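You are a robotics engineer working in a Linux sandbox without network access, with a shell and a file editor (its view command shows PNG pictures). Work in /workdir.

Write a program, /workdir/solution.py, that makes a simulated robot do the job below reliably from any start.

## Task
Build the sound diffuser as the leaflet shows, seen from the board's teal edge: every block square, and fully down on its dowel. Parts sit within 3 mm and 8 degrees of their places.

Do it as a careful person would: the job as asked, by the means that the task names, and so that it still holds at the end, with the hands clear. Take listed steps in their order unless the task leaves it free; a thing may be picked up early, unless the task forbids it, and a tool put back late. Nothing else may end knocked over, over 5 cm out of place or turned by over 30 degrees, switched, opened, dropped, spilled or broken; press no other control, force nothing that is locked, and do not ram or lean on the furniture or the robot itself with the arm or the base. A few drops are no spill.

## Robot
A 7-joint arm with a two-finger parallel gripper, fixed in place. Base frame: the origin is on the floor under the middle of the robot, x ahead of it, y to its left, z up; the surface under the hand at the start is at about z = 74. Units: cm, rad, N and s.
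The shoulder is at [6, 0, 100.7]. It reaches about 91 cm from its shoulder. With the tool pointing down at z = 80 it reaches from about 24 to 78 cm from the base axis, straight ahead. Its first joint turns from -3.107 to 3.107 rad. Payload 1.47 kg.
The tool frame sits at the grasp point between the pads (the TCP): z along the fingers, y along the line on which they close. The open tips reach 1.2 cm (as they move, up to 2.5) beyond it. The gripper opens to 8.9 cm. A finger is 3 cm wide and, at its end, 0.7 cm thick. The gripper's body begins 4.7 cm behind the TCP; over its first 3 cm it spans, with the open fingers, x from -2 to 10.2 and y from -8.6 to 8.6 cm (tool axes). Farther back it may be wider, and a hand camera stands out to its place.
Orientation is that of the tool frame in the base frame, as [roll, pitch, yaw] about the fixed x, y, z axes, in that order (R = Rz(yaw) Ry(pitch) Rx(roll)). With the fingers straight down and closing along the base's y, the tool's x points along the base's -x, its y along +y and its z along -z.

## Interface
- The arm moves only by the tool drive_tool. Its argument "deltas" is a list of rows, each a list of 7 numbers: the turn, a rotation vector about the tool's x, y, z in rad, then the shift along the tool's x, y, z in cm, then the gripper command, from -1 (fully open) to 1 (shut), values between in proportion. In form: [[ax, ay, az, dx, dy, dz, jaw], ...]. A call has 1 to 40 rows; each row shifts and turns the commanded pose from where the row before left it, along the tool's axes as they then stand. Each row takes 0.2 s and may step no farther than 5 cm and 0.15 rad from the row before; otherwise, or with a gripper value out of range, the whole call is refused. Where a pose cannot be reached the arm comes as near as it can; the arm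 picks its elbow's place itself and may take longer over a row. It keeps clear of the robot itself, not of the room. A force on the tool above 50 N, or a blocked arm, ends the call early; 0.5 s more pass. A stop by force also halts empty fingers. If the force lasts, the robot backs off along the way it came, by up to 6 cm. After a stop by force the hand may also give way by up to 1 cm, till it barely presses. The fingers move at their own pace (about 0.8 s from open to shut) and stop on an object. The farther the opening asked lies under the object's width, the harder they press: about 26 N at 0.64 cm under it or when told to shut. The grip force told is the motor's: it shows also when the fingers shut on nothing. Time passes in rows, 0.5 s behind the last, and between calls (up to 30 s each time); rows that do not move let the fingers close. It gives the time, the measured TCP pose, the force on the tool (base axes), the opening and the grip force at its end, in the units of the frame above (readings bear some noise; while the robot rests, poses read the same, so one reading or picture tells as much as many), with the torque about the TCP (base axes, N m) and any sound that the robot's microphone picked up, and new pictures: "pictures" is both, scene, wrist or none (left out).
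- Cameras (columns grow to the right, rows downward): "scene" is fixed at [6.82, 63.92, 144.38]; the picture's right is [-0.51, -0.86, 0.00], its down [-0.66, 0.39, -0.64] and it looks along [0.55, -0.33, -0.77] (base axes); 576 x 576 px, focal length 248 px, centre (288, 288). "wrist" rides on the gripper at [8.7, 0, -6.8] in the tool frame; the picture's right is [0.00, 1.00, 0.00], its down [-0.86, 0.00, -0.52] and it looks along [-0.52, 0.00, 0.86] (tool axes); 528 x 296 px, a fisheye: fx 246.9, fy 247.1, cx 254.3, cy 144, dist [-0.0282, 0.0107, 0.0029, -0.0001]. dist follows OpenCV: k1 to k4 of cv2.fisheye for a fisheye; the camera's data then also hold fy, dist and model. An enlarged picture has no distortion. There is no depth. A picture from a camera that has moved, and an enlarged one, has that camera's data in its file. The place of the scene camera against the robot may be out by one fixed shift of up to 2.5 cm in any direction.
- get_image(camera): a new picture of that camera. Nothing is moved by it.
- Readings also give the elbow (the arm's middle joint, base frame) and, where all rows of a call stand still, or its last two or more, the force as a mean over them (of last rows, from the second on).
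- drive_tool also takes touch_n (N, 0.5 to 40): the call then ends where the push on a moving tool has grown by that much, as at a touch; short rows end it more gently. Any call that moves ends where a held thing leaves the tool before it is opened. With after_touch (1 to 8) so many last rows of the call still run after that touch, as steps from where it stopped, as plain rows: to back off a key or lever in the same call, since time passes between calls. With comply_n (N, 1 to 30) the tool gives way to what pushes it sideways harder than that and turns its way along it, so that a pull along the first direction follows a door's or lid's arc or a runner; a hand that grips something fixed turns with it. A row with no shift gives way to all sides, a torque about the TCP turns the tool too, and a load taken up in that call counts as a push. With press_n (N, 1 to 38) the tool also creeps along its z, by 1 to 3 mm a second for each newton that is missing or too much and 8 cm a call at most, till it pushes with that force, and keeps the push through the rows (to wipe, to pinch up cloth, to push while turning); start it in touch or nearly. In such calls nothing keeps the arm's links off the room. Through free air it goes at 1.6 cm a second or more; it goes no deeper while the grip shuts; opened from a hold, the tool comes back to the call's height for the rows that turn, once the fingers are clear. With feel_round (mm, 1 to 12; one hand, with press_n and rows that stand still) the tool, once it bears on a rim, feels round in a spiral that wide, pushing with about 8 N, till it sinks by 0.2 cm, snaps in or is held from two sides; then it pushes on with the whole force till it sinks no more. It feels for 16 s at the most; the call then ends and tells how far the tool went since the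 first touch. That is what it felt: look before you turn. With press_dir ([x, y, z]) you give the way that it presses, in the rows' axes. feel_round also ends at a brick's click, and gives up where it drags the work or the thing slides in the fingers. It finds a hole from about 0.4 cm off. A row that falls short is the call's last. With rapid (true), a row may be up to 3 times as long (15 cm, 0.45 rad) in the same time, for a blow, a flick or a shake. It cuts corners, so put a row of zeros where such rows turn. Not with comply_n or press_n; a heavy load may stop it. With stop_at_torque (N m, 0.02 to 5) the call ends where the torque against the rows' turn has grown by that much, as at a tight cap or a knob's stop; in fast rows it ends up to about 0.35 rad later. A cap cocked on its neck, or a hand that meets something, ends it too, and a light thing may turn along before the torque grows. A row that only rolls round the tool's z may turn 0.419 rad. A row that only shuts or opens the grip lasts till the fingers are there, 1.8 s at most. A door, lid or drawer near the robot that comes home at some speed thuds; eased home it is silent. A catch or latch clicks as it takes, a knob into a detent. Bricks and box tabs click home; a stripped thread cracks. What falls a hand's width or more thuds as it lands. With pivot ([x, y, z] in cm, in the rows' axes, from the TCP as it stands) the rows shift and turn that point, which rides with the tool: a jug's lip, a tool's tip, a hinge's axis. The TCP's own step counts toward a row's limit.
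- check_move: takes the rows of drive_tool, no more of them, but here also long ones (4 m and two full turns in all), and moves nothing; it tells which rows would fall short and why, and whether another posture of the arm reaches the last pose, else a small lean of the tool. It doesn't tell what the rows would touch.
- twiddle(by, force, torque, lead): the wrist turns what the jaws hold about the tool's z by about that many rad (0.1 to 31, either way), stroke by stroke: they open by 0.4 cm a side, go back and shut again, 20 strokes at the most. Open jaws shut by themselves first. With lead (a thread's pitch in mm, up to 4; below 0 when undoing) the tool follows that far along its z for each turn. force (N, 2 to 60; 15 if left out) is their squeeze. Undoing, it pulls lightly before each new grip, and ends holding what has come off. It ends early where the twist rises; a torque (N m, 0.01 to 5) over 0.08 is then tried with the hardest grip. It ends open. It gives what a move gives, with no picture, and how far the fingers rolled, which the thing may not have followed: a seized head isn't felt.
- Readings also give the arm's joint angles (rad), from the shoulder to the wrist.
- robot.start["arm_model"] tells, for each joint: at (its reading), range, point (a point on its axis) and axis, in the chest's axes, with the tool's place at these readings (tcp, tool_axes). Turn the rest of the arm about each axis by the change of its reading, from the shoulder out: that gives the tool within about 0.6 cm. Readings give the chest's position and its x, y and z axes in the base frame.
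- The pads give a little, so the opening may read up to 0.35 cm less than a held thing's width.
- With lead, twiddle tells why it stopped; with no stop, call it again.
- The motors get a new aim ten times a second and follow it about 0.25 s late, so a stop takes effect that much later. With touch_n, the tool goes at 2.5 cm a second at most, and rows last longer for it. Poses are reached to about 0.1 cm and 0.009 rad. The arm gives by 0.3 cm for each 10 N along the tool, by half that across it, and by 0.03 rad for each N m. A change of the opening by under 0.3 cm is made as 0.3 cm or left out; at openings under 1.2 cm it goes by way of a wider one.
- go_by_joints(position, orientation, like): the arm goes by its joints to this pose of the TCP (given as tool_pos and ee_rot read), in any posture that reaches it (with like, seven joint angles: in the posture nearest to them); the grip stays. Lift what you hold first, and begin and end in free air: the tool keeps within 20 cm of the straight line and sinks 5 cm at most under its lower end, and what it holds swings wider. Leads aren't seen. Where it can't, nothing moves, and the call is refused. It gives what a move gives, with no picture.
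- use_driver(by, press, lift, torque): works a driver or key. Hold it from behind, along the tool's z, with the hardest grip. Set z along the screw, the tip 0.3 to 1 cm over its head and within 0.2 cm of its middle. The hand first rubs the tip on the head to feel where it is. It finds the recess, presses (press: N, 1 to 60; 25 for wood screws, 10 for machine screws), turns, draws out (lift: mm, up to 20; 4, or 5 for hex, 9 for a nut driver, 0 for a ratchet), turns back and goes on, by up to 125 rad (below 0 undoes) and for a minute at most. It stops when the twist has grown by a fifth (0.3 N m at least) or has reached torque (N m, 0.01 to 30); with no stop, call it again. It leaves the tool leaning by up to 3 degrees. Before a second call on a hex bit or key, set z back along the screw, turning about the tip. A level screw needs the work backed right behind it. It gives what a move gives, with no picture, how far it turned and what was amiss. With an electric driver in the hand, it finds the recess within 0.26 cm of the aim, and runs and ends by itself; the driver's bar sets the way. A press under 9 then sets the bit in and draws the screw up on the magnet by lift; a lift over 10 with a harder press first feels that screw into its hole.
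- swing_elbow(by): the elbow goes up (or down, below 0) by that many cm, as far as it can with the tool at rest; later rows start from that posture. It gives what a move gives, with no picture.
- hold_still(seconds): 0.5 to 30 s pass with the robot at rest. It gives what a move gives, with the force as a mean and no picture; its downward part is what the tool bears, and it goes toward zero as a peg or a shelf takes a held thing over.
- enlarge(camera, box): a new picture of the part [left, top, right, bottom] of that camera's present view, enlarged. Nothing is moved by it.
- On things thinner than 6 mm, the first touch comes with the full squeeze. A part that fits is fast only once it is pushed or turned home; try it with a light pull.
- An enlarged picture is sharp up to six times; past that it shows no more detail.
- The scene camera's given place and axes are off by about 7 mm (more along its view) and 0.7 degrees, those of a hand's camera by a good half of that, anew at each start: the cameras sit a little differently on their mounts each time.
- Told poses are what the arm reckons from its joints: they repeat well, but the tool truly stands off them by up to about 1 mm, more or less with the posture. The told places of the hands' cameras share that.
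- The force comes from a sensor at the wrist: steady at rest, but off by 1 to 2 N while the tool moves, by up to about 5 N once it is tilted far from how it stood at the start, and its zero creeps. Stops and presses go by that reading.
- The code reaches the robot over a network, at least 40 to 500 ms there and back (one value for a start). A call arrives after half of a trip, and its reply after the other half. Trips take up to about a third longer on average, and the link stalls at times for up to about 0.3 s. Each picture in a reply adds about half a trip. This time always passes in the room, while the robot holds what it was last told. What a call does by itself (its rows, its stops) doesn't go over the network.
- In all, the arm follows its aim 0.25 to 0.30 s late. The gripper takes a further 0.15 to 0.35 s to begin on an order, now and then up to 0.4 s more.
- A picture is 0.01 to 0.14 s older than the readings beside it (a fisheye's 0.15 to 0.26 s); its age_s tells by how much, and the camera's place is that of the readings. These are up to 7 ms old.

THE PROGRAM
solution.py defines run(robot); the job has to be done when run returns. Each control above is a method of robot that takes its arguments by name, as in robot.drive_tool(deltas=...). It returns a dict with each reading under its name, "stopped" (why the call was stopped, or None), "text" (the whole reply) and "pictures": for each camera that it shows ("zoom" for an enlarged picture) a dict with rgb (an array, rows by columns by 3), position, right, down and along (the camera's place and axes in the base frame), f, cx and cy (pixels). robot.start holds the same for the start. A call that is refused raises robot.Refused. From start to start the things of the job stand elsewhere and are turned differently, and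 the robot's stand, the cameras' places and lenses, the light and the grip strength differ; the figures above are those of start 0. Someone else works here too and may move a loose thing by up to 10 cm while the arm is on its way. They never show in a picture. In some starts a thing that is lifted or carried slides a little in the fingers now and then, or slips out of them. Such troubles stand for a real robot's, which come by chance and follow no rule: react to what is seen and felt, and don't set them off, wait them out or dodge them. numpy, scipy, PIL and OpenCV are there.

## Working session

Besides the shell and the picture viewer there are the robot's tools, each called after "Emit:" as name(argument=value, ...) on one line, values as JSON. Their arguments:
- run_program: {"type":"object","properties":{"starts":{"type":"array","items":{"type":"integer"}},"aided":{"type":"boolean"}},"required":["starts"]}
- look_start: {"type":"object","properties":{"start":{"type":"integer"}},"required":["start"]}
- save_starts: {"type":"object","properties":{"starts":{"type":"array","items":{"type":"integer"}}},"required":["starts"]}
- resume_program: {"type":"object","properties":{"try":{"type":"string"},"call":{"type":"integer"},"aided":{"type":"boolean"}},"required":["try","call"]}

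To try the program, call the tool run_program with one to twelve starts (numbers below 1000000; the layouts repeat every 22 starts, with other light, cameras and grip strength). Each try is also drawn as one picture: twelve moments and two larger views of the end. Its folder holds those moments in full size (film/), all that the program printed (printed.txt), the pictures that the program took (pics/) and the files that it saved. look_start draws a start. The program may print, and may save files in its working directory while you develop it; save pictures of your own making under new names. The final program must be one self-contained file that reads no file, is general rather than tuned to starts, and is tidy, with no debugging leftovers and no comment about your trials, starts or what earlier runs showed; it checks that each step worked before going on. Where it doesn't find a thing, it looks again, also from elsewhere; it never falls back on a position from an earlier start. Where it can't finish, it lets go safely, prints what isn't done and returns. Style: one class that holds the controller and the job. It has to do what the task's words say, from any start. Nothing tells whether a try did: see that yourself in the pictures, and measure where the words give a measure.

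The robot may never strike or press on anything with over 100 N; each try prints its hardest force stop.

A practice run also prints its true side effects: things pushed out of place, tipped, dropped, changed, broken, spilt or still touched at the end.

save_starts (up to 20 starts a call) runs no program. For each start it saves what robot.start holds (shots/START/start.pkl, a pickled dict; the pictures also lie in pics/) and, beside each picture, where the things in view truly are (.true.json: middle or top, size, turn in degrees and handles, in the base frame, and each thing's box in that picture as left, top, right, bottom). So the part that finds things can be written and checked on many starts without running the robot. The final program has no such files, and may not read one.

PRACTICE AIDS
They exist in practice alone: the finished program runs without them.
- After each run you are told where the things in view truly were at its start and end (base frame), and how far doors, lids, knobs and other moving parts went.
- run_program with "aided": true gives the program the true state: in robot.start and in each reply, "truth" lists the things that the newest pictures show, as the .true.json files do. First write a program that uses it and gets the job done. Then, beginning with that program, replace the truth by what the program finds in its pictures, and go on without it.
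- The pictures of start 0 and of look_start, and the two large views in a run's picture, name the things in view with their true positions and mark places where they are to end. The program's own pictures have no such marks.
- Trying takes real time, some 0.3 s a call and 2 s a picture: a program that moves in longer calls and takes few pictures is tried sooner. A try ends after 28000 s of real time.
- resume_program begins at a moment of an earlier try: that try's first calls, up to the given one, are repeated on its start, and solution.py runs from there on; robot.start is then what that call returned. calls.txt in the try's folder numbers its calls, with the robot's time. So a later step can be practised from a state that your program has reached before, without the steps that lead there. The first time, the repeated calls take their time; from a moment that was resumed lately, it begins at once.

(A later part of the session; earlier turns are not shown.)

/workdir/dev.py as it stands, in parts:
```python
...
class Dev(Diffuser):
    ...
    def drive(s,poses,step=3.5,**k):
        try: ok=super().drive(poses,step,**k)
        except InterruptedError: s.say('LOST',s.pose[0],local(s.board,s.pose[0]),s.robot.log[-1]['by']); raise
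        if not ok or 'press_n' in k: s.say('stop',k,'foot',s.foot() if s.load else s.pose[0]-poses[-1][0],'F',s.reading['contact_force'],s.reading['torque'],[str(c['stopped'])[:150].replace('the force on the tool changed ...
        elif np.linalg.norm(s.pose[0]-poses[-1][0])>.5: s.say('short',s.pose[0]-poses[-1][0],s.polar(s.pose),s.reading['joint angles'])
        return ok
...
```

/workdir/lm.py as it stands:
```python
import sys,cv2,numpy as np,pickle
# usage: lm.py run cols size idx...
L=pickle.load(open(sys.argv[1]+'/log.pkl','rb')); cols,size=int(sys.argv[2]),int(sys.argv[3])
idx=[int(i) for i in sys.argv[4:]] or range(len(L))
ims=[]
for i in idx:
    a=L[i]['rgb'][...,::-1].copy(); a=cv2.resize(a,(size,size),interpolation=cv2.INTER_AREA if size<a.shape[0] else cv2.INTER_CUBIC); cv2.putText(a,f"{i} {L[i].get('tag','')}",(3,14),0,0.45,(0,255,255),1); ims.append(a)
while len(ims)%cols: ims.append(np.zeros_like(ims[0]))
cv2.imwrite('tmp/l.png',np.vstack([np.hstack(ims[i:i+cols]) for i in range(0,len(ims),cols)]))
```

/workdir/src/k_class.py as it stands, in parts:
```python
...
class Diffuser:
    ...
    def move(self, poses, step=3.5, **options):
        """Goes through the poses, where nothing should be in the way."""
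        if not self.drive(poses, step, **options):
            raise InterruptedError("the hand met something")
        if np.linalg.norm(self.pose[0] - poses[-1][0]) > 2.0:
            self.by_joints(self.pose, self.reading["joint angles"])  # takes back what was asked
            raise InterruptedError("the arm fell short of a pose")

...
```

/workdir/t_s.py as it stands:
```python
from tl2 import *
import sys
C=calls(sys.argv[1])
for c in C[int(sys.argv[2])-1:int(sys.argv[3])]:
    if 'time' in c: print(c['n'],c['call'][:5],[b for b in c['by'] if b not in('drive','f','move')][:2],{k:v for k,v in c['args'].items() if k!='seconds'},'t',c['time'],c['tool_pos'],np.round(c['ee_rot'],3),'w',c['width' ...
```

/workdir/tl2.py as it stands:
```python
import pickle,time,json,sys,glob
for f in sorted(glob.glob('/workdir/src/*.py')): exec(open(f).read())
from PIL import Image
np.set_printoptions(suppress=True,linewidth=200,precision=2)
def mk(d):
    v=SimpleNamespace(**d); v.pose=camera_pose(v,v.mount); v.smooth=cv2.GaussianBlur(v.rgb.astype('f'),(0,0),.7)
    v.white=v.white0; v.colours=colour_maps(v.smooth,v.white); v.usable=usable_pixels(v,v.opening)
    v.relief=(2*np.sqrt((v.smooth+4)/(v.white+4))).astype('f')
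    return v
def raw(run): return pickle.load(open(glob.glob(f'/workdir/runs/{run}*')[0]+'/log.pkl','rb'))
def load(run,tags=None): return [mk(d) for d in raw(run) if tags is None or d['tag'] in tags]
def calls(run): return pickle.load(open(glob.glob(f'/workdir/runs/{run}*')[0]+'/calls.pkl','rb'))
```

Emit:
run_program(starts=[3,4,6,7,9,14])

```text
start 3: the program ran to its end; ended at 1569 s after 780 calls; force stops 0; side effects: none; picture: runs/017_start3/film.png
truly, at the start (base frame, cm): medium diffuser block middle [54.1, 19.6, 77.8], turned -81.0 degrees; short diffuser block middle [71.8, 22.0, 75.3], turned -34.0 degrees; tall diffuser block middle [70.8, 32.9, 79.1], turned 56.0 degrees; low diffuser block middle [40.5, -5.3, 76.5], turned -174.0 degrees; medium diffuser block middle [45.9, 41.8, 77.8], turned 148.0 degrees; low diffuser block middle [38.5, -12.1, 76.5], turned 171.0 degrees; tall diffuser block middle [68.7, -22.5, 79.1], turned -49.0 degrees; medium diffuser block middle [37.3, -44.5, 77.8], turned 73.0 degrees; short diffuser block middle [49.3, -29.1, 75.3], turned 139.0 degrees; medium diffuser block middle [43.7, 29.3, 77.8], turned 90.0 degrees; low diffuser block middle [51.0, -37.0, 76.5], turned 132.0 degrees; short diffuser block middle [69.9, 5.5, 75.3], turned 9.0 degrees; tall diffuser block middle [71.2, -3.5, 79.1], turned 4.0 degrees; tall diffuser block middle [42.3, 21.6, 79.1], turned 152.0 degrees; low diffuser block middle [59.4, 25.6, 76.5], turned 2.0 degrees; short diffuser block middle [60.2, 35.2, 75.3], turned 58.0 degrees
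truly, at the end (base frame, cm): medium diffuser block middle [62.2, 9.3, 79.3], turned -91.0 degrees; short diffuser block middle [58.0, -7.3, 76.8], turned 180.0 degrees; tall diffuser block middle [49.7, 9.3, 80.6], turned 0.0 degrees; low diffuser block middle [49.7, -7.3, 78.0], turned 180.0 degrees; medium diffuser block middle [58.0, -3.2, 79.3], turned 0.0 degrees; low diffuser block middle [49.7, 5.2, 78.0], turned -90.0 degrees; tall diffuser block middle [58.0, 5.1, 80.6], turned 0.0 degrees; medium diffuser block middle [62.2, -7.3, 79.3], turned 90.0 degrees; short diffuser block middle [62.2, 5.1, 76.8], turned 180.0 degrees; medium diffuser block middle [53.9, 5.2, 79.3], turned -90.0 degrees; low diffuser block middle [58.1, 9.3, 78.0], turned 180.0 degrees; short diffuser block middle [49.8, 1.0, 76.8], turned -90.0 degrees; tall diffuser block middle [62.2, 1.0, 80.6], turned 0.0 degrees; tall diffuser block middle [53.9, -7.3, 80.6], turned 90.0 degrees; low diffuser block middle [53.9, 1.0, 78.0], turned -91.0 degrees; short diffuser block middle [53.9, -3.2, 76.8], turned 0.0 degrees
Looking again: a block slipped out of the fingers.
Looking again: a block slipped out of the fingers.
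Looking again: a block slipped out of the fingers.
The diffuser is built.
built 17 calls 780 pics 156 t 1569.2

start 4: the program ran to its end; ended at 1714 s after 894 calls; force stops 0; side effects: none; picture: runs/017_start4/film.png
truly, at the start (base frame, cm): medium diffuser block middle [3.6, 49.7, 77.8], turned -12.0 degrees; short diffuser block middle [6.4, 60.2, 75.3], turned 25.0 degrees; tall diffuser block middle [25.1, 31.2, 79.1], turned 91.0 degrees; low diffuser block middle [60.3, 21.6, 76.5], turned 180.0 degrees; medium diffuser block middle [30.7, 48.6, 77.8], turned -41.0 degrees; low diffuser block middle [59.1, 12.3, 76.5], turned 110.0 degrees; tall diffuser block middle [55.3, 3.7, 79.1], turned -14.0 degrees; medium diffuser block middle [71.6, 16.4, 77.8], turned -46.0 degrees; short diffuser block middle [78.3, 7.9, 75.3], turned 87.0 degrees; medium diffuser block middle [18.4, 46.3, 77.8], turned 57.0 degrees; low diffuser block middle [33.8, 21.2, 76.5], turned 177.0 degrees; short diffuser block middle [23.9, 55.5, 75.3], turned 99.0 degrees; tall diffuser block middle [79.3, 18.2, 79.1], turned -87.0 degrees; tall diffuser block middle [14.0, 57.3, 79.1], turned 30.0 degrees; low diffuser block middle [40.5, 60.6, 76.5], turned 74.0 degrees; short diffuser block middle [10.7, 41.7, 75.3], turned 77.0 degrees
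truly, at the end (base frame, cm): medium diffuser block middle [38.1, 38.3, 79.3], turned -45.0 degrees; short diffuser block middle [43.9, 32.5, 76.8], turned -45.0 degrees; tall diffuser block middle [41.0, 41.3, 80.6], turned 45.0 degrees; low diffuser block middle [41.0, 35.4, 78.0], turned -135.0 degrees; medium diffuser block middle [46.9, 35.4, 79.3], turned -45.0 degrees; low diffuser block middle [49.8, 38.3, 78.0], turned 135.0 degrees; tall diffuser block middle [46.9, 41.3, 80.6], turned 45.0 degrees; medium diffuser block middle [52.7, 35.4, 79.3], turned -45.0 degrees; short diffuser block middle [38.1, 32.5, 76.8], turned 135.0 degrees; medium diffuser block middle [41.0, 47.1, 79.3], turned 45.0 degrees; low diffuser block middle [43.9, 26.6, 78.0], turned -135.0 degrees; short diffuser block middle [49.8, 32.5, 76.8], turned 135.0 degrees; tall diffuser block middle [32.2, 38.3, 80.6], turned -45.0 degrees; tall diffuser block middle [46.9, 29.5, 80.6], turned -45.0 degrees; low diffuser block middle [38.1, 44.2, 78.0], turned 45.0 degrees; short diffuser block middle [44.0, 44.2, 76.8], turned 45.0 degrees
Looking again: a block slipped out of the fingers.
Looking again: a block slipped out of the fingers.
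Looking again: a block slipped out of the fingers.
The diffuser is built.
built 17 calls 894 pics 177 t 1714.2

start 6: the program ran to its end; ended at 1629 s after 927 calls; force stops 0; side effects: none; picture: runs/017_start6/film.png
truly, at the start (base frame, cm): medium diffuser block middle [18.6, 40.7, 77.8], turned 66.0 degrees; short diffuser block middle [39.1, 57.4, 75.3], turned -130.0 degrees; tall diffuser block middle [53.1, 48.7, 79.1], turned 68.0 degrees; low diffuser block middle [64.8, -6.7, 76.5], turned -121.0 degrees; medium diffuser block middle [35.2, 49.4, 77.8], turned -26.0 degrees; low diffuser block middle [81.4, -1.8, 76.5], turned -152.0 degrees; tall diffuser block middle [49.4, 11.9, 79.1], turned 73.0 degrees; medium diffuser block middle [63.2, 8.8, 77.8], turned 130.0 degrees; short diffuser block middle [88.3, 10.5, 75.3], turned 114.0 degrees; medium diffuser block middle [40.0, 67.4, 77.8], turned 72.0 degrees; low diffuser block middle [89.9, 1.6, 76.5], turned 157.0 degrees; short diffuser block middle [30.7, 32.2, 75.3], turned 52.0 degrees; tall diffuser block middle [40.7, 19.3, 79.1], turned 173.0 degrees; tall diffuser block middle [12.8, 49.3, 79.1], turned 170.0 degrees; low diffuser block middle [45.6, 45.4, 76.5], turned 88.0 degrees; short diffuser block middle [28.6, 43.3, 75.3], turned 65.0 degrees
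truly, at the end (base frame, cm): medium diffuser block middle [55.2, 40.0, 79.3], turned 45.0 degrees; short diffuser block middle [64.0, 25.4, 76.8], turned -135.0 degrees; tall diffuser block middle [55.2, 34.1, 80.6], turned 45.0 degrees; low diffuser block middle [64.0, 31.2, 78.0], turned -45.0 degrees; medium diffuser block middle [52.3, 31.2, 79.3], turned 45.0 degrees; low diffuser block middle [58.2, 19.5, 78.0], turned 45.0 degrees; tall diffuser block middle [61.1, 22.4, 80.6], turned 135.0 degrees; medium diffuser block middle [67.0, 28.3, 79.3], turned 135.0 degrees; short diffuser block middle [52.3, 25.4, 76.8], turned 46.0 degrees; medium diffuser block middle [61.1, 28.3, 79.3], turned 45.0 degrees; low diffuser block middle [49.4, 28.3, 78.0], turned -135.0 degrees; short diffuser block middle [58.1, 37.1, 76.8], turned 45.0 degrees; tall diffuser block middle [46.4, 31.2, 80.6], turned -135.0 degrees; tall diffuser block middle [61.1, 34.1, 80.6], turned 135.0 degrees; low diffuser block middle [55.2, 28.3, 78.0], turned -45.0 degrees; short diffuser block middle [58.1, 25.3, 76.8], turned 45.0 degrees
Looking again: a block slipped out of the fingers.
Looking again: a block slipped out of the fingers.
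Looking again: a block slipped out of the fingers.
The diffuser is built.
built 17 calls 927 pics 187 t 1628.7

start 7: the program ran to its end; ended at 1070 s after 613 calls; force stops 0; side effects: none; picture: runs/017_start7/film.png
truly, at the start (base frame, cm): medium diffuser block middle [37.2, 42.6, 77.8], turned -60.0 degrees; short diffuser block middle [69.8, 37.3, 75.3], turned -115.0 degrees; tall diffuser block middle [61.9, 27.2, 79.1], turned 84.0 degrees; low diffuser block middle [68.9, -23.7, 76.5], turned -105.0 degrees; medium diffuser block middle [33.4, 21.3, 77.8], turned 129.0 degrees; low diffuser block middle [49.5, -23.8, 76.5], turned 166.0 degrees; tall diffuser block middle [37.4, -24.9, 79.1], turned -45.0 degrees; medium diffuser block middle [36.5, 1.1, 77.8], turned 160.0 degrees; short diffuser block middle [35.4, -32.7, 75.3], turned -175.0 degrees; medium diffuser block middle [59.4, 40.1, 77.8], turned -43.0 degrees; low diffuser block middle [52.0, -32.7, 76.5], turned -72.0 degrees; short diffuser block middle [35.2, 34.9, 75.3], turned -25.0 degrees; tall diffuser block middle [58.8, -17.0, 79.1], turned 32.0 degrees; tall diffuser block middle [73.3, 44.6, 79.1], turned -62.0 degrees; low diffuser block middle [47.7, 44.6, 76.5], turned -71.0 degrees; short diffuser block middle [49.5, 28.7, 75.3], turned 24.0 degrees
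truly, at the end (base frame, cm): medium diffuser block middle [49.0, 10.2, 79.3], turned -90.0 degrees; short diffuser block middle [44.9, 6.0, 76.8], turned -90.0 degrees; tall diffuser block middle [53.2, 10.1, 80.6], turned 90.0 degrees; low diffuser block middle [57.3, 1.8, 78.0], turned -90.0 degrees; medium diffuser block middle [57.3, 14.3, 79.3], turned 90.0 degrees; low diffuser block middle [53.2, 14.3, 78.0], turned -180.0 degrees; tall diffuser block middle [57.3, 6.0, 80.6], turned 0.0 degrees; medium diffuser block middle [53.2, 1.9, 79.3], turned -180.0 degrees; short diffuser block middle [49.0, 1.9, 76.8], turned -89.0 degrees; medium diffuser block middle [57.3, -2.3, 79.3], turned -90.0 degrees; low diffuser block middle [44.9, 10.2, 78.0], turned 0.0 degrees; short diffuser block middle [53.2, -2.3, 76.8], turned -90.0 degrees; tall diffuser block middle [49.0, -2.3, 80.6], turned 90.0 degrees; tall diffuser block middle [44.9, 14.3, 80.6], turned -90.0 degrees; low diffuser block middle [49.0, 6.0, 78.0], turned -90.0 degrees; short diffuser block middle [57.3, 10.1, 76.8], turned 0.0 degrees
Looking again: a block slipped out of the fingers.
The diffuser is built.
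built 17 calls 613 pics 113 t 1069.9

start 9: the program ran to its end; ended at 1323 s after 678 calls; force stops 0; side effects: df tall1 on the floor; picture: runs/017_start9/film.png
truly, at the start (base frame, cm): medium diffuser block middle [28.3, 69.2, 77.8], turned 20.0 degrees; short diffuser block middle [16.1, 66.9, 75.3], turned -124.0 degrees; tall diffuser block middle [2.0, 51.3, 79.1], turned -11.0 degrees; low diffuser block middle [60.3, 34.3, 76.5], turned 164.0 degrees; medium diffuser block middle [29.5, 58.1, 77.8], turned -99.0 degrees; low diffuser block middle [71.8, 23.6, 76.5], turned -20.0 degrees; tall diffuser block middle [59.1, 20.7, 79.1], turned 55.0 degrees; medium diffuser block middle [43.7, 17.9, 77.8], turned -32.0 degrees; short diffuser block middle [62.9, 9.1, 75.3], turned -163.0 degrees; medium diffuser block middle [14.2, 46.7, 77.8], turned -14.0 degrees; low diffuser block middle [49.9, 7.3, 76.5], turned 101.0 degrees; short diffuser block middle [30.0, 29.3, 75.3], turned -131.0 degrees; tall diffuser block middle [54.8, 12.4, 79.1], turned 95.0 degrees; tall diffuser block middle [35.1, 65.3, 79.1], turned -38.0 degrees; low diffuser block middle [15.8, 78.4, 76.5], turned 175.0 degrees; short diffuser block middle [20.2, 56.1, 75.3], turned -64.0 degrees
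truly, at the end (base frame, cm): medium diffuser block middle [34.5, 41.9, 79.3], turned -45.0 degrees; short diffuser block middle [46.2, 36.1, 76.8], turned -135.0 degrees; tall diffuser block middle [43.3, 33.1, 80.6], turned -45.0 degrees; low diffuser block middle [37.4, 39.0, 78.0], turned 135.0 degrees; medium diffuser block middle [49.2, 39.0, 79.3], turned -135.0 degrees; low diffuser block middle [34.5, 47.8, 78.0], turned 45.0 degrees; tall diffuser block middle [16.0, 30.9, 2.0], turned -11.0 degrees; medium diffuser block middle [43.3, 39.0, 79.3], turned -45.0 degrees; short diffuser block middle [34.5, 36.1, 76.8], turned -135.0 degrees; medium diffuser block middle [37.4, 50.7, 79.3], turned -45.0 degrees; low diffuser block middle [31.5, 39.0, 78.0], turned 135.0 degrees; short diffuser block middle [40.4, 47.8, 76.8], turned -136.0 degrees; tall diffuser block middle [43.3, 44.9, 80.6], turned 135.0 degrees; tall diffuser block middle [37.4, 44.9, 80.6], turned -45.0 degrees; low diffuser block middle [40.4, 30.2, 78.0], turned 135.0 degrees; short diffuser block middle [40.4, 36.0, 76.8], turned 135.0 degrees
Looking again: a block slipped out of the fingers.
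Looking again: a block slipped out of the fingers.
Looking again: a tan block can't be found.
Not finished: it found no way there; nothing moved. Blocks still to be set: tan.
built 16 calls 677 pics 136 t 1322.6

start 14: the program ran to its end; ended at 2071 s after 961 calls; force stops 0; side effects: none; picture: runs/017_start14/film.png
truly, at the start (base frame, cm): medium diffuser block middle [35.1, 79.1, 77.8], turned 130.0 degrees; short diffuser block middle [11.8, 58.2, 75.3], turned 66.0 degrees; tall diffuser block middle [40.6, 57.2, 79.1], turned -130.0 degrees; low diffuser block middle [50.7, 18.5, 76.5], turned 20.0 degrees; medium diffuser block middle [24.1, 48.0, 77.8], turned -140.0 degrees; low diffuser block middle [43.5, 26.0, 76.5], turned -41.0 degrees; tall diffuser block middle [73.6, 21.7, 79.1], turned -35.0 degrees; medium diffuser block middle [74.9, 29.7, 77.8], turned -150.0 degrees; short diffuser block middle [67.5, 35.2, 75.3], turned 168.0 degrees; medium diffuser block middle [35.0, 32.0, 77.8], turned -170.0 degrees; low diffuser block middle [71.0, 3.5, 76.5], turned 83.0 degrees; short diffuser block middle [42.4, 74.1, 75.3], turned 29.0 degrees; tall diffuser block middle [59.1, 20.3, 79.1], turned 11.0 degrees; tall diffuser block middle [27.7, 66.1, 79.1], turned -8.0 degrees; low diffuser block middle [19.7, 69.4, 76.5], turned 98.0 degrees; short diffuser block middle [31.8, 56.3, 75.3], turned 54.0 degrees
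truly, at the end (base frame, cm): medium diffuser block middle [54.0, 42.4, 79.3], turned -45.0 degrees; short diffuser block middle [51.1, 51.2, 76.8], turned 46.0 degrees; tall diffuser block middle [39.4, 45.3, 80.6], turned 135.0 degrees; low diffuser block middle [51.1, 33.6, 78.0], turned 135.0 degrees; medium diffuser block middle [48.2, 54.1, 79.3], turned -45.0 degrees; low diffuser block middle [45.2, 51.2, 78.0], turned 136.0 degrees; tall diffuser block middle [54.0, 36.5, 80.6], turned -46.0 degrees; medium diffuser block middle [59.9, 42.4, 79.3], turned -135.0 degrees; short diffuser block middle [57.0, 39.5, 76.8], turned 45.0 degrees; medium diffuser block middle [45.2, 45.3, 79.3], turned 45.0 degrees; low diffuser block middle [57.0, 45.3, 78.0], turned 135.0 degrees; short diffuser block middle [45.2, 39.5, 76.8], turned -45.0 degrees; tall diffuser block middle [54.0, 48.3, 80.6], turned 45.0 degrees; tall diffuser block middle [48.2, 48.2, 80.6], turned -45.0 degrees; low diffuser block middle [48.1, 42.4, 78.0], turned -45.0 degrees; short diffuser block middle [51.1, 39.5, 76.8], turned 45.0 degrees
Looking again: a block slipped out of the fingers.
Looking again: a block slipped out of the fingers.
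Looking again: a block is not where it was.
Looking again: a block slipped out of the fingers.
The diffuser is built.
built 17 calls 961 pics 196 t 2071.0
```

```bash
cd /workdir; export OMP_NUM_THREADS=1; ./tr.sh 017 | grep -v "unfold\|stop {'touch_n': 5}\|measure_load\|free_spot" | cut -c1-130; tail -12 runs/017_start9/trace.txt | cut -c1-160; python3 t_s.py 017_start9 668 678 q | cut -c1-220
```

```text
== 017_start14
79 t157 short [0.1 0.03 0.66] [68.1 0.85 78.44 -0.07 -0.] [0.805, 0.955, 0.073, 1.134, -0.07, 1.056, 0.105] 
263 t562 INJECT red [4.23 -10.23 4.89] 
303 t640 find_stray red red [40.5 29.7 76.] z[0.87 0.49 0.] sc0.96 flat 23s 
312 t668 find_stray brown brown [33.2 32.1 77.8] z[0. 0. 1.] sc0.96 flat 26s 
353 t760 choose 2 red [40.5 29.7 76.] z[0.87 0.49 0.] sc0.96 flat [45.55 0.71 77.39 -0.19 0.] o6.2 c24 1s 
356 t765 approach False red [40.5 29.7 76.] z[0.87 0.49 0.] sc0.96 flat [0.36 0.29] 
357 t767 choose 1 red [40.5 29.7 76.] z[0.87 0.49 0.] sc0.96 flat [46.14 0.71 79.62 -0.2 -0.52] o6.2 c18 1s 
360 t772 approach False red [40.5 29.7 76.] z[-0.87 -0.49 -0.] sc0.96 flat [0.87 0.51] 
361 t774 choose 2 red [40.5 29.7 76.] z[-0.87 -0.49 -0.] sc0.96 flat [45.53 0.71 77.39 -0.2 0.] o6.2 c24 1s 
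378 t818 choose 1 red [65.7 6.5 76.] z[-0.99 -0.11 0.] sc0.00 flat [58.91 0.11 77.49 0. 1.05] o6.2 c14 1s 
432 t934 INJECT brown [-8.25 6.09 7.65] 
473 t1020 find_stray brown brown [45.7 73.9 76.] z[0.18 -0.98 0.] sc0.98 flat 30s 
552 t1198 short [-0.04 -0.03 -0.91] [68.51 0.67 88.74 0.12 -0.01] [0.693, 0.885, -0.054, 0.958, 0.051, 1.306, -0.143] 
567 t1236 short [1.9 -0.62 0.45] [56.09 1.19 83.85 0.01 0.76] [1.236, 0.354, -0.056, 2.456, -0.051, -0.428, 0.038] 
614 t1331 find_stray brown brown [27.1 53. 77.8] z[0. 0. 1.] sc0.99 flat 33s 
638 t1389 INJECT brown [-2.02 -0.6 7.61] 
681 t1475 find_stray brown brown [34.2 53.7 76.] z[0.96 0.26 0.] sc0.96 flat 34s 
695 t1507 choose 2 brown [34.2 53.7 76.] z[0.96 0.26 0.] sc0.96 flat [60.68 1.09 77.39 2.32 0.] o6.2 c25 1s 
698 t1518 approach False brown [34.2 53.8 76.] z[0.96 0.26 0.] sc0.96 flat [0.54 -0.24] 
699 t1521 choose 2 brown [34.2 53.8 76.] z[0.96 0.26 0.] sc0.96 flat [60.72 1.09 77.39 2.32 0.] o6.2 c25 1s 
716 t1562 choose 1 brown [19.5 50.2 76.] z[-0.26 -0.97 0.] sc0.00 flat [50.9 1.31 77.49 0. 1.05] o6.2 c14 1s 
766 t1666 choose 2 brown [45.6 73.9 76.] z[0.18 -0.98 0.] sc0.98 flat [82.59 1.07 77.77 0.68 0.75] o6.2 c28 1s 
784 t1712 choose 2 brown [19.9 51.7 76.] z[-0.26 -0.97 -0.] sc0.00 flat [53.57 1.31 77.39 0. 0.] o6.2 c173 1s 
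789 t1722 approach False brown [20. 51.8 76.] z[-0.26 -0.97 -0.] sc0.00 flat [0.7 -0.23] 
790 t1724 choose 1 brown [20. 51.8 76.] z[-0.26 -0.97 -0.] sc0.00 flat [52.54 1.31 77.49 -0. 1.05] o6.2 c14 1s 
949 t2047 short [-0.66 -1.65 -0.42] [61.63 0.85 98.47 1.08 0.21] [3.058, -1.04, -1.6, 1.403, -0.925, 1.459, -0.609] 
== 017_start3
275 t537 INJECT red [6.48 -14.21 2.08] 
313 t609 find_stray red red [42.1 -5.3 76.5] z[0. 0. 1.] sc0.99 flat 24s 
380 t747 INJECT brown [7.54 5.99 9.64] 
423 t831 find_stray brown brown [53.9 -29.5 76.] z[-0.32 -0.95 0.] sc0.99 flat 31s 
468 t933 INJECT brown [-1.55 -0.4 11.29] 
511 t1018 find_stray brown brown [73.3 6. 77.8] z[0. 0. 1.] sc0.93 flat 31s 
523 t1047 approach False brown [73.2 5.9 77.8] z[-0. -0. -1.] sc0.93 flat [2.09 0.86] 
524 t1049 choose 2 brown [53.9 -29.5 76.] z[-0.3 -0.95 0.] sc0.99 flat [56.27 -0.55 77.39 -1.32 0.] o6.2 c23 1s 
527 t1057 approach False brown [53.9 -29.5 76.] z[-0.31 -0.95 0.] sc0.99 flat [0.37 0.25] 
528 t1059 choose 1 brown [53.9 -29.5 76.] z[-0.31 -0.95 0.] sc0.99 flat [56.42 -0.56 77.82 -1.32 -0.52] o6.2 c14 1s 
531 t1063 approach False brown [53.9 -29.5 76.] z[0.31 0.95 -0.] sc0.99 flat [0.5 0.47] 
532 t1065 choose 1 brown [53.9 -29.5 76.] z[0.31 0.95 -0.] sc0.99 flat [56.12 -0.54 77.82 1.79 -0.52] o6.2 c14 1s 
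575 t1160 stop {'touch_n': 10} foot [4.12 2.13 0.25] F [2.6, 0.3, -0.8] [-0.07, -0.26, -0.01] ['stopped in row 11: touch; the comm
576 t1161 stop {'press_n': 12, 'comply_n': 2} foot [4.11 2.15 0.21] F [-1.3, 0.2, 10.4] [0.16, -0.21, 0.0] [] 
580 t1167 follow_board [-0.47 -2.11] -0.05 
580 t1167 choose 2 brown [73.2 5.9 77.8] z[-0. -0. -1.] sc0.93 flat [66.62 0.07 83.24 -2.27 -0.52] o6.2 c33 1s 
597 t1215 choose 1 brown [52.8 -25.6 76.] z[0.88 -0.48 0.] sc0.00 flat [54.05 -0.5 77.82 0. -0.52] o6.2 c13 1s 
== 017_start4
274 t509 INJECT red [-2.74 -7.88 6.96] 
312 t578 find_stray tan tan [23.8 29.7 79.1] z[0. 0. 1.] sc0.89 flat 24s 
321 t603 find_stray red red [28.5 33.9 76.7] z[-0.86 0.51 0.01] sc0.85 free 25s 
360 t680 choose 2 red [28.5 33.9 76.7] z[-0.86 0.51 0.01] sc0.85 free [40.73 0.98 78.31 0.05 -0.] o7.3 c29 1s 
368 t696 pick w 5.07 
377 t720 choose 2 red [58.2 18.4 76.] z[-0.87 0.5 0.] sc0.00 flat [55.3 0.34 77.39 2.28 0.] o6.2 c174 1s 
380 t726 approach False red [58.3 18.5 76.] z[-0.87 0.5 0.] sc0.00 flat [-0.06 0.3] 
381 t728 choose 1 red [58.3 18.5 76.] z[-0.87 0.5 0.] sc0.00 flat [55.09 0.35 77.82 2.27 -0.52] o6.2 c15 1s 
410 t788 INJECT red [9.09 -6.13 4.9] 
448 t854 find_stray red red [52.3 14.2 76.5] z[0. 0. 1.] sc0.99 flat 21s 
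465 t891 approach False red [52.3 14.1 76.5] z[-0. -0. -1.] sc0.99 flat [2.23 0.89] 
466 t893 choose 2 red [52.3 14.1 76.5] z[-0. -0. -1.] sc0.99 flat [49.71 0.29 78.9 -0.22 -0.52] o6.2 c27 1s 
483 t928 choose 1 red [57.1 18.6 76.] z[0.94 0.34 0.] sc0.00 flat [55.07 0.35 77.82 0. -0.52] o6.2 c13 1s 
534 t1029 INJECT brown [-9.51 4.99 11.31] 
577 t1109 find_stray brown brown [46. 52.8 76.7] z[-0.42 -0.89 0.21] sc0.97 free 31s 
676 t1290 choose 2 brown [46. 52.8 76.7] z[-0.42 -0.89 0.21] sc0.97 free [66.24 0.92 78.12 0.21 0.] o6.2 c25 1s 
693 t1328 choose 2 brown [27.3 60.6 76.] z[0.35 -0.94 -0.] sc0.00 flat [64.2 1.23 77.39 0.7 0.] o6.2 c173 1s 
696 t1331 approach False brown [27.2 60.6 76.] z[-0.35 0.94 0.] sc0.00 flat [-0.03 -0.24] 
697 t1333 choose 2 brown [27.2 60.6 76.] z[-0.35 0.94 0.] sc0.00 flat [64.22 1.23 77.39 0.7 -0.] o6.2 c173 1s 
714 t1373 choose 1 brown [10. 39.8 76.] z[0.1 0.99 0.] sc0.00 flat [39.92 1.47 77.82 0. -0.52] o6.2 c15 1s 
892 t1708 inspect True (1, 3) [-0.1 0.09 1.17] 0.3 0.60 0.60 
== 017_start6
113 t181 short [-0.17 -0.16 -0.93] [63. 0.41 88.75 0.38 0.01] [0.264, 0.616, 0.204, 1.428, -0.134, 1.1, -0.298] 
203 t343 short [-0.12 -0.09 -0.9] [65.65 0.49 88.75 0.29 -0.] [0.62, 0.742, -0.197, 1.218, 0.148, 1.201, -0.367] 
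282 t479 INJECT red [-1.98 -6.43 8.38] 
320 t540 find_stray red red [47.3 27.6 78.1] z[-0.68 0.74 0.01] sc0.91 free 20s 
334 t565 choose 2 red [47.3 27.6 78.1] z[-0.68 0.74 0.01] sc0.91 free [48.91 0.6 79.8 -1.43 0.49] o6.2 c29 1s 
394 t685 choose 2 red [31.2 36.7 76.] z[-0.56 -0.83 -0.] sc0.00 flat [44.34 0.97 77.59 0. 0.15] o6.2 c173 1s 
397 t689 approach False red [31.2 36.8 76.] z[-0.57 -0.82 -0.] sc0.00 flat [0.58 -0.24] 
398 t690 choose 1 red [31.2 36.8 76.] z[-0.57 -0.82 -0.] sc0.00 flat [43.45 0.97 77.49 -0.01 1.05] o6.2 c14 1s 
426 t743 INJECT red [7.65 -6.45 11.6] 
467 t809 find_stray red red [55.1 21.6 78.5] z[-0.59 0.58 0.55] sc0.97 free 23s 
481 t835 choose 2 red [55.1 21.6 78.5] z[-0.59 0.58 0.55] sc0.97 free [53.63 0.41 81.31 -1.19 0.] o6.2 c26 1s 
498 t871 choose 2 red [71.4 -4.5 76.] z[-1. 0.07 0.] sc0.00 flat [65.56 -0.07 77.39 0. 0.] o6.2 c173 1s 
501 t875 approach False red [71.5 -4.4 76.] z[1. -0.07 -0.] sc0.00 flat [0.17 -0.31] 
502 t876 choose 2 red [71.5 -4.4 76.] z[1. -0.07 -0.] sc0.00 flat [65.6 -0.07 77.39 -0. -0.] o6.2 c173 1s 
519 t906 choose 1 red [61.9 -3.9 76.] z[1. -0.07 -0.] sc0.00 flat [56.68 -0.07 77.82 0. -0.52] o6.2 c13 1s 
525 t915 approach False red [61.9 -3.9 76.] z[-1. 0.07 0.] sc0.00 flat [0.91 0.8] 
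526 t917 choose 1 red [61.9 -3.9 76.] z[-1. 0.07 0.] sc0.00 flat [54.86 -0.07 77.49 0. 1.05] o6.2 c14 1s 
581 t1014 INJECT brown [-9.84 5.6 10.42] 
624 t1089 find_stray tan tan [52.4 49.4 79.1] z[0. 0. 1.] sc0.93 flat 30s 
638 t1126 find_stray brown brown [64.3 40.7 76.7] z[-0.99 0.02 0.15] sc0.96 free 30s 
706 t1246 short [-0.03 -0.03 -0.9] [67.16 0.43 88.76 0.35 -0.01] [0.447, 0.805, -0.019, 1.094, 0.01, 1.246, -0.353] 
748 t1318 choose 2 brown [64.3 40.7 76.7] z[-0.99 0.02 0.15] sc0.96 free [71.28 0.61 78.13 -0.61 0.] o6.7 c26 1s 
765 t1356 choose 2 brown [37.7 46.4 76.] z[-0.56 -0.83 -0.] sc0.00 flat [56.23 0.97 77.39 -0. 0.] o6.2 c173 1s 
768 t1359 approach False brown [37.8 46.5 76.] z[0.56 0.83 0.] sc0.00 flat [-0.06 -0.25] 
769 t1361 choose 1 brown [37.8 46.5 76.] z[0.56 0.83 0.] sc0.00 flat [56.94 0.97 77.82 0. -0.52] o6.2 c13 1s 
832 t1474 short [0. 0.08 0.63] [64.81 0.56 86.09 0.22 -0.01] [0.529, 0.721, 0.037, 1.316, -0.028, 1.112, -0.208] 
835 t1479 short [-0.12 -0.14 -0.95] [64.62 0.55 88.71 0.22 -0.] [0.527, 0.684, 0.04, 1.3, -0.028, 1.159, -0.209] 
925 t1623 inspect True (1, 3) [-0.39 -0.64 3.12] 1.7 0.64 0.64 
== 017_start7
306 t547 INJECT red [11.67 -7.56 11.19] 
344 t608 find_stray red red [44. -10.6 76.5] z[0. 0. 1.] sc0.98 flat 21s 
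== 017_start9
130 t242 stop {'touch_n': 10} foot [4.15 -1.95 0.45] F [-0.6, -0.1, 0.2] [-0.01, -0.08, 0.0] ['stopped in row 10: touch; the comma
131 t243 stop {'press_n': 12, 'comply_n': 2} foot [4.16 -1.88 0.45] F [0.1, -0.6, 9.0] [-0.03, 0.18, -0.02] [] 
245 t476 INJECT red [5.28 -8.71 10.65] 
285 t549 find_stray red red [37.3 30.3 78.1] z[-0. -0.01 1.] sc0.92 free 23s 
299 t579 choose 0 red [37.3 30.3 78.1] z[-0. -0.01 1.] sc0.92 free [43.56 0.77 81. -0.02 0.] o6.2 c1 0s 
582 t1127 INJECT tan [-1.2 -5.05 12.67] 
634 t1232 find_stray tan None 48s 
634 t1232 survey 16 ['tan'] [] 
675 t1318 short [13.05 11.84 -2.01] [45.93 2.15 116.3 0.95 0.12] [2.978, -0.113, -0.81, 1.581, 0.007, 1.567, -0.927] 
677 t1323 short [-0.01 -0.12 0.5] [47.9 2.15 106.5 0.05 0.2] [2.871, -0.208, -0.66, 1.988, -0.147, 1.124, 0.061] 
648 t1262 inspect True (2, 1) [ 0.38 -0.24  0.18] 0.0 0.91 0.91
648 t1262 inspect True (1, 0) [-0.01 -0.15 -0.02] 0.3 0.95 0.95
648 t1262 inspect True (4, 0) [ 0.27 -0.12 -0.34] 0.6 0.91 0.91
648 t1262 inspect True (0, 3) [-0.3  -0.48  0.25] 0.0 0.86 0.86
648 t1262 inspect True (4, 3) [-0.48 -0.71  0.28] 1.0 0.82 0.82
648 t1262 inspect True (3, 2) [-0.05  0.23  0.32] 0.1 0.81 0.81
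648 t1262 inspect True (1, 1) [ 0.08 -0.35  0.36] 0.6 0.83 0.83
648 t1262 inspect True (2, 3) [-0.07 -0.2   0.25] 0.3 0.88 0.88
648 t1262 inspect True (1, 2) [-0.09 -0.16  0.39] 0.4 0.97 0.97
648 t1262 inspect True (4, 1) [-0.1   0.01  0.47] 0.1 0.91 0.91
675 t1318 short [13.05 11.84 -2.01] [ 45.93   2.15 116.3    0.95   0.12] [2.978, -0.113, -0.81, 1.581, 0.007, 1.567, -0.927]
677 t1323 short [-0.01 -0.12  0.5 ] [ 47.9    2.15 106.5    0.05   0.2 ] [2.871, -0.208, -0.66, 1.988, -0.147, 1.124, 0.061]
669 drive ['travel', 'look_from'] {'deltas': (10, -1.0)} t 1296.8 [40.97, 23.43, 104.04] [ 3.14 -0.2   0.6 ] w 8.87 F [0.0, -1.6, 0.2] [ 1.1 -0.4 -0.4  2.2 -0.2  1.1  0.2]
670 hold_ ['rest', 'look'] {} t 1298.1 [40.96, 23.44, 104.03] [ 3.14 -0.2   0.6 ] w 8.87 F [-0.1, -1.5, 0.2] [ 1.1 -0.4 -0.4  2.2 -0.2  1.1  0.2]
672 drive ['travel', 'look_from'] {'deltas': (10, -1.0)} t 1301.5 [47.94, -0.46, 103.98] [ 3.14 -0.2  -0.01] w 8.87 F [-0.1, -1.3, 0.1] [ 0.8 -0.5 -0.7  2.2 -0.3  1.1  0.3]
673 hold_ ['rest', 'look'] {} t 1302.8 [47.94, -0.43, 103.97] [ 3.14 -0.2  -0.01] w 8.87 F [0.0, -1.4, 0.0] [ 0.8 -0.5 -0.7  2.2 -0.3  1.1  0.3]
675 drive ['travel', 'look_from'] {'deltas': (39, -1.0)} t 1318.5 [-19.03, 38.51, 116.3] [ 3.14 -0.12  3.1 ] w 8.87 F [0.2, -1.5, 0.0] [ 3.  -0.1 -0.8  1.6  0.   1.6 -0.9]
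676 drive ['rise', 'withdraw'] {'deltas': (3, -1.0)} t 1320.2 [-19.02, 38.51, 116.3] [ 3.14 -0.12  3.09] w 8.87 F [0.2, -1.4, 0.2] [ 3.  -0.1 -0.8  1.6  0.   1.6 -0.9]
677 drive ['travel', 'withdraw'] {'deltas': (10, -1.0)} t 1322.6 [-20.16, 40.13, 106.5] [ 3.14 -0.2   2.2 ] w 8.83 F [0.1, -1.9, 0.1] [ 2.9 -0.2 -0.7  2.  -0.1  1.1  0.1]
```

```bash
cd /workdir && export OMP_NUM_THREADS=1; awk '$1>=553 && $1<=616' runs/017_start14/trace.txt | grep -v inspect | cut -c1-170; python3 t_s.py 017_start14 558 576 q | cut -c1-210; python3 t_s.py 017_start14 944 953 q | cut -c1-210
```

```text
554 t1200 follow_board [-0.28 -0.41] -0.02
554 t1200 choose 1 brown [35.2 79.1 77.8] z[0. 0. 1.] sc0.90 flat [83.51  1.22 82.39 -0.54  0.75] o6.2 c15 1s
562 t1219 pick w 4.0
562 t1219 free_spot brown [25.1 53.6 77.8] z[0. 0. 1.] sc0.00 flat 0s
564 t1227 carry 12.6
566 t1228 measure_load False [-2.49  0.    0.14] 43.0
567 t1236 short [ 1.9  -0.62  0.45] [56.09  1.19 83.85  0.01  0.76] [1.236, 0.354, -0.056, 2.456, -0.051, -0.428, 0.038]
569 t1240 stop {'touch_n': 5} foot [-22.34  -9.34  -1.41] F [0.3, 0.3, -0.2] [-0.08, 0.02, 0.03] ['stopped in row 10: touch; the commanded pose now lies on the']
571 t1244 choose 0 brown [25.1 53.6 77.8] z[0. 0. 1.] sc0.00 flat [56.87  1.23 82.01  0.   -0.  ] o6.2 c0 1s
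611 t1326 unfold None
614 t1331 find_stray brown brown [27.1 53.  77.8] z[0. 0. 1.] sc0.99 flat 33s
614 t1331 survey 17 [] []
558 drive ['approach', 'pick'] {'deltas': (6, -0.3932584269662922), 'touch_n': 5} t 1211.1 [34.59, 78.52, 85.45] [-3.13 -0.75  0.69] w 6.21 F [-0.2, 0.0, 0.0] [ 1.4  1.2 -0.4  0.9 -0.3  0.5  0.9]
559 hold_ ['rest', 'look'] {} t 1212.6 [34.59, 78.52, 85.45] [-3.13 -0.75  0.69] w 6.21 F [-0.1, 0.1, 0.1] [ 1.4  1.2 -0.4  0.9 -0.3  0.5  0.9]
561 drive ['approach', 'pick'] {'deltas': (5, -0.3932584269662922), 'touch_n': 5} t 1215.9 [34.43, 78.65, 82.38] [ 3.14 -0.75  0.69] w 6.21 F [0.1, 0.3, 0.1] [ 1.4  1.2 -0.4  0.8 -0.3  0.5  0.9]
562 drive ['set_fingers', 'pick'] {'deltas': (3, 1.0)} t 1218.6 [34.43, 78.65, 82.4] [ 3.14 -0.75  0.69] w 4.0 F [0.0, 0.0, 0.1] [ 1.4  1.2 -0.4  0.8 -0.3  0.5  0.9]
563 drive ['carry', 'carry'] {'deltas': (9, 1.0)} t 1221.9 [34.43, 78.65, 94.98] [ 3.14 -0.75  0.69] w 4.0 F [-0.1, 0.3, -0.9] [ 1.4  1.1 -0.3  0.7 -0.2  0.7  0.8]
564 drive ['carry', 'carry'] {'deltas': (20, 1.0)} t 1227.0 [25.09, 52.61, 94.97] [ 3.14 -0.75  1.22] w 4.0 F [2.9, -0.5, 0.0] [ 1.2  0.   0.   2.4 -0.1 -0.1  0.1]
565 hold_ ['rest', 'look'] {} t 1228.4 [22.96, 53.35, 94.54] [-3.13 -0.74  1.25] w 4.0 F [-14.0, 5.2, -4.9] [ 1.2  0.   0.1  2.4 -0.  -0.1  0. ]
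567 drive ['park', 'work_toward'] {'deltas': (9, 1.0), 'touch_n': 5} t 1235.5 [26.72, 52.12, 83.85] [ 3.13 -0.76  1.21] w 4.0 F [-0.1, 0.3, -0.8] [ 1.2  0.4 -0.1  2.5 -0.1 -0.4  0. ]
568 drive ['lower', 'park'] {'deltas': (11, 1.0), 'touch_n': 5} t 1238.3 [26.72, 52.15, 82.4] [ 3.13 -0.76  1.21] w 4.0 F [0.1, 0.4, 0.3] [ 1.2  0.4 -0.1  2.4 -0.  -0.5  0. ]
569 hold_ ['rest', 'lower'] {} t 1239.8 [26.75, 52.15, 82.4] [ 3.13 -0.76  1.21] w 4.0 F [0.3, 0.3, -0.2] [ 1.2  0.4 -0.1  2.4 -0.  -0.5  0. ]
570 drive ['set_fingers', 'let_go'] {'deltas': (3, -0.1685393258426966)} t 1241.7 [26.74, 52.15, 82.4] [ 3.13 -0.76  1.21] w 5.18 F [0.3, 0.6, 0.0] [ 1.2  0.4 -0.1  2.4 -0.  -0.5  0. ]
571 drive ['rise', 'let_go'] {'deltas': (6, -0.1685393258426966)} t 1243.8 [26.65, 52.18, 90.08] [ 3.13 -0.76  1.21] w 5.18 F [0.0, 0.5, 0.0] [ 1.2  0.2 -0.   2.5 -0.  -0.2  0. ]
572 drive ['travel', 'approach'] {'deltas': (8, -0.3932584269662922)} t 1247.0 [25.16, 53.57, 89.67] [-3.14 -0.    1.23] w 6.21 F [0.3, 0.1, 0.0] [ 1.1  0.4  0.2  1.7 -0.1  1.   0.1]
573 hold_ ['rest', 'look'] {} t 1248.5 [25.16, 53.56, 89.68] [-3.14 -0.    1.23] w 6.21 F [0.3, 0.1, -0.1] [ 1.1  0.4  0.2  1.7 -0.1  1.   0.1]
575 drive ['rise', 'review'] {'deltas': (3, -0.3932584269662922)} t 1250.5 [25.16, 53.56, 89.67] [-3.14 -0.    1.23] w 6.21 F [0.3, 0.3, -0.1] [ 1.1  0.4  0.2  1.7 -0.1  1.   0.1]
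576 drive ['set_fingers', 'survey'] {'deltas': (3, -1.0)} t 1252.6 [25.16, 53.56, 89.67] [-3.14 -0.    1.23] w 8.9 F [0.2, 0.3, -0.1] [ 1.1  0.4  0.2  1.7 -0.1  1.   0.1]
944 hold_ ['rest', 'look'] {} t 2036.4 [39.23, 45.2, 88.91] [3.14 0.01 0.78] w 5.25 F [0.7, 0.6, 0.2] [ 0.9  0.4  0.1  1.8 -0.   1.   0.2]
946 drive ['travel', 'look_from'] {'deltas': (10, -0.1685393258426966)} t 2040.0 [41.59, 35.74, 95.93] [-3.14 -0.95  0.78] w 5.25 F [0.3, 0.5, 0.0] [-0.1 -0.1  0.8  2.7 -0.3 -0.4  0.3]
947 hold_ ['rest', 'look'] {} t 2041.5 [41.6, 35.76, 95.95] [-3.14 -0.95  0.78] w 5.25 F [0.3, 0.5, 0.0] [-0.1 -0.1  0.8  2.7 -0.3 -0.4  0.3]
949 drive ['travel', 'look_from'] {'deltas': (14, -0.1685393258426966)} t 2046.6 [46.51, 46.44, 98.47] [ 3.14 -0.21  1.93] w 5.25 F [0.7, 0.8, -0.1] [ 3.1 -1.  -1.6  1.4 -0.9  1.5 -0.6]
950 hold_ ['rest', 'look'] {} t 2048.0 [46.52, 46.44, 98.57] [ 3.14 -0.21  1.93] w 5.25 F [0.6, 0.7, -0.1] [ 3.1 -1.  -1.6  1.4 -0.9  1.5 -0.6]
952 drive ['travel', 'look_from'] {'deltas': (11, -0.1685393258426966)} t 2051.7 [37.51, 36.2, 105.95] [ 3.14 -0.2   0.85] w 5.25 F [0.7, 0.6, 0.2] [ 2.4 -0.7 -1.2  2.  -0.7  1.4  0.5]
953 go_by ['by_joints', 'unfold'] {'position': [37.510339283255796, 36.20038965906916, 106.0], 'orientation': [3.141592653589793, -0.19999999999999996, 0.8543965513008529], 'like': [0.8543965513008529, 0.0, 0.0
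```

```bash
cd /workdir && export OMP_NUM_THREADS=1; python3 - <<'P'
from tl2 import *
L=raw('017_start14'); ix=[i for i,d in enumerate(L) if 556<d['n']<576]; print([(i,L[i]['n'],L[i]['tag']) for i in ix])
import os; os.system('python3 lm.py runs/017_start14 4 380 '+' '.join(map(str,ix)))
C=calls('017_start14')
for c in C[562:569]:
    if 'time' in c: print(c['n'],c['joint angles'],c.get('elbow'),c['torque'],'|',c['text'][:260].replace('\n',' '))
d=L[ix[2]]; print([(b.colour,b.pose[0].round(1)) for b in d['loose']], d['leaflet'][0][0])
# any other calls with a big force in free air, in all runs
for r in sorted(glob.glob('runs/01[5-7]*')):
    for c in pickle.load(open(r+'/calls.pkl','rb')):
        if 'contact_force' in c and np.linalg.norm(c['contact_force'])>5 and not {'insert','lower'}&set(c['by']): print(r[5:],c['n'],c['by'][1:4],c['contact_force'],np.round(c['joint angles'],1))
P
```

```text
[(116, 557, 'approach'), (117, 560, 'approach'), (118, 566, 'park'), (119, 574, 'approach')]
563 [1.431, 1.087, -0.325, 0.742, -0.236, 0.738, 0.803] [11.59, 27.69, 109.9] [-0.02, -0.06, -0.03] | time: 1221.9 tool_pos: [34.43, 78.65, 94.98] ee_rot: [3.136, -0.751, 0.693] contact_force: [-0.1, 0.3, -0.9] mean force: [-0.04, 0.19, -0.59] torque: [-0.02, -0.06, -0.03] width: 4.0 gripper_force: 27.2 joint angles: [1.431, 1.087, -0.325, 0.742, -0.236, 0.738
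564 [1.176, 0.033, 0.03, 2.438, -0.106, -0.084, 0.094] [8.29, 5.81, 129.79] [-0.03, 0.2, 0.17] | time: 1227.0 tool_pos: [25.09, 52.61, 94.97] ee_rot: [3.142, -0.754, 1.22] contact_force: [2.9, -0.5, 0.0] mean force: [0.34, 0.04, -0.8] torque: [-0.03, 0.2, 0.17] width: 4.0 gripper_force: 27.8 joint angles: [1.176, 0.033, 0.03, 2.438, -0.106, -0.084, 0.094]
565 [1.154, 0.04, 0.106, 2.438, -0.009, -0.08, 0.016] [8.1, 6.09, 129.8] [-0.13, -0.93, -0.89] | time: 1228.4 tool_pos: [22.96, 53.35, 94.54] ee_rot: [-3.129, -0.744, 1.245] contact_force: [-14.0, 5.2, -4.9] mean force: [0.45, 0.15, -0.41] torque: [-0.13, -0.93, -0.89] width: 4.0 gripper_force: 28.2 joint angles: [1.154, 0.04, 0.106, 2.438, -0.009, -0.08,
567 [1.236, 0.354, -0.056, 2.456, -0.051, -0.428, 0.038] [11.19, 14.12, 126.42] [-0.03, -0.04, 0.0] | time: 1235.5 tool_pos: [26.72, 52.12, 83.85] ee_rot: [3.129, -0.759, 1.211] contact_force: [-0.1, 0.3, -0.8] mean force: [-0.03, 0.33, -0.76] torque: [-0.03, -0.04, 0.0] width: 4.0 gripper_force: 27.6 joint angles: [1.236, 0.354, -0.056, 2.456, -0.051, -0.428,
568 [1.232, 0.401, -0.052, 2.447, -0.049, -0.466, 0.038] [11.68, 15.32, 125.6] [-0.06, 0.05, 0.03] | time: 1238.3 tool_pos: [26.72, 52.15, 82.4] ee_rot: [3.129, -0.759, 1.211] contact_force: [0.1, 0.4, 0.3] torque: [-0.06, 0.05, 0.03] width: 4.0 gripper_force: 28.4 joint angles: [1.232, 0.401, -0.052, 2.447, -0.049, -0.466, 0.038] elbow: [11.68, 15.32, 125.6]
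569 [1.232, 0.403, -0.052, 2.445, -0.049, -0.466, 0.037] [11.68, 15.32, 125.6] [-0.08, 0.02, 0.03] | time: 1239.8 tool_pos: [26.75, 52.15, 82.4] ee_rot: [3.129, -0.759, 1.211] contact_force: [0.3, 0.3, -0.2] mean force: [0.21, 0.43, -0.27] torque: [-0.08, 0.02, 0.03] width: 4.0 gripper_force: 27.9 joint angles: [1.232, 0.403, -0.052, 2.445, -0.049, -0.466, 0.
[('tan', array([40.7, 57.2, 79.1])), ('tan', array([73.6, 21.7, 79.1])), ('tan', array([27.8, 66.1, 79.1])), ('tan', array([59.1, 20.2, 79.1])), ('brown', array([45.7, 73.9, 76. ]))] [79.86 63.95 83.11]
017_start14 565 ['look', 'look', 'park'] [-14.0, 5.2, -4.9] [ 1.2  0.   0.1  2.4 -0.  -0.1  0. ]
```

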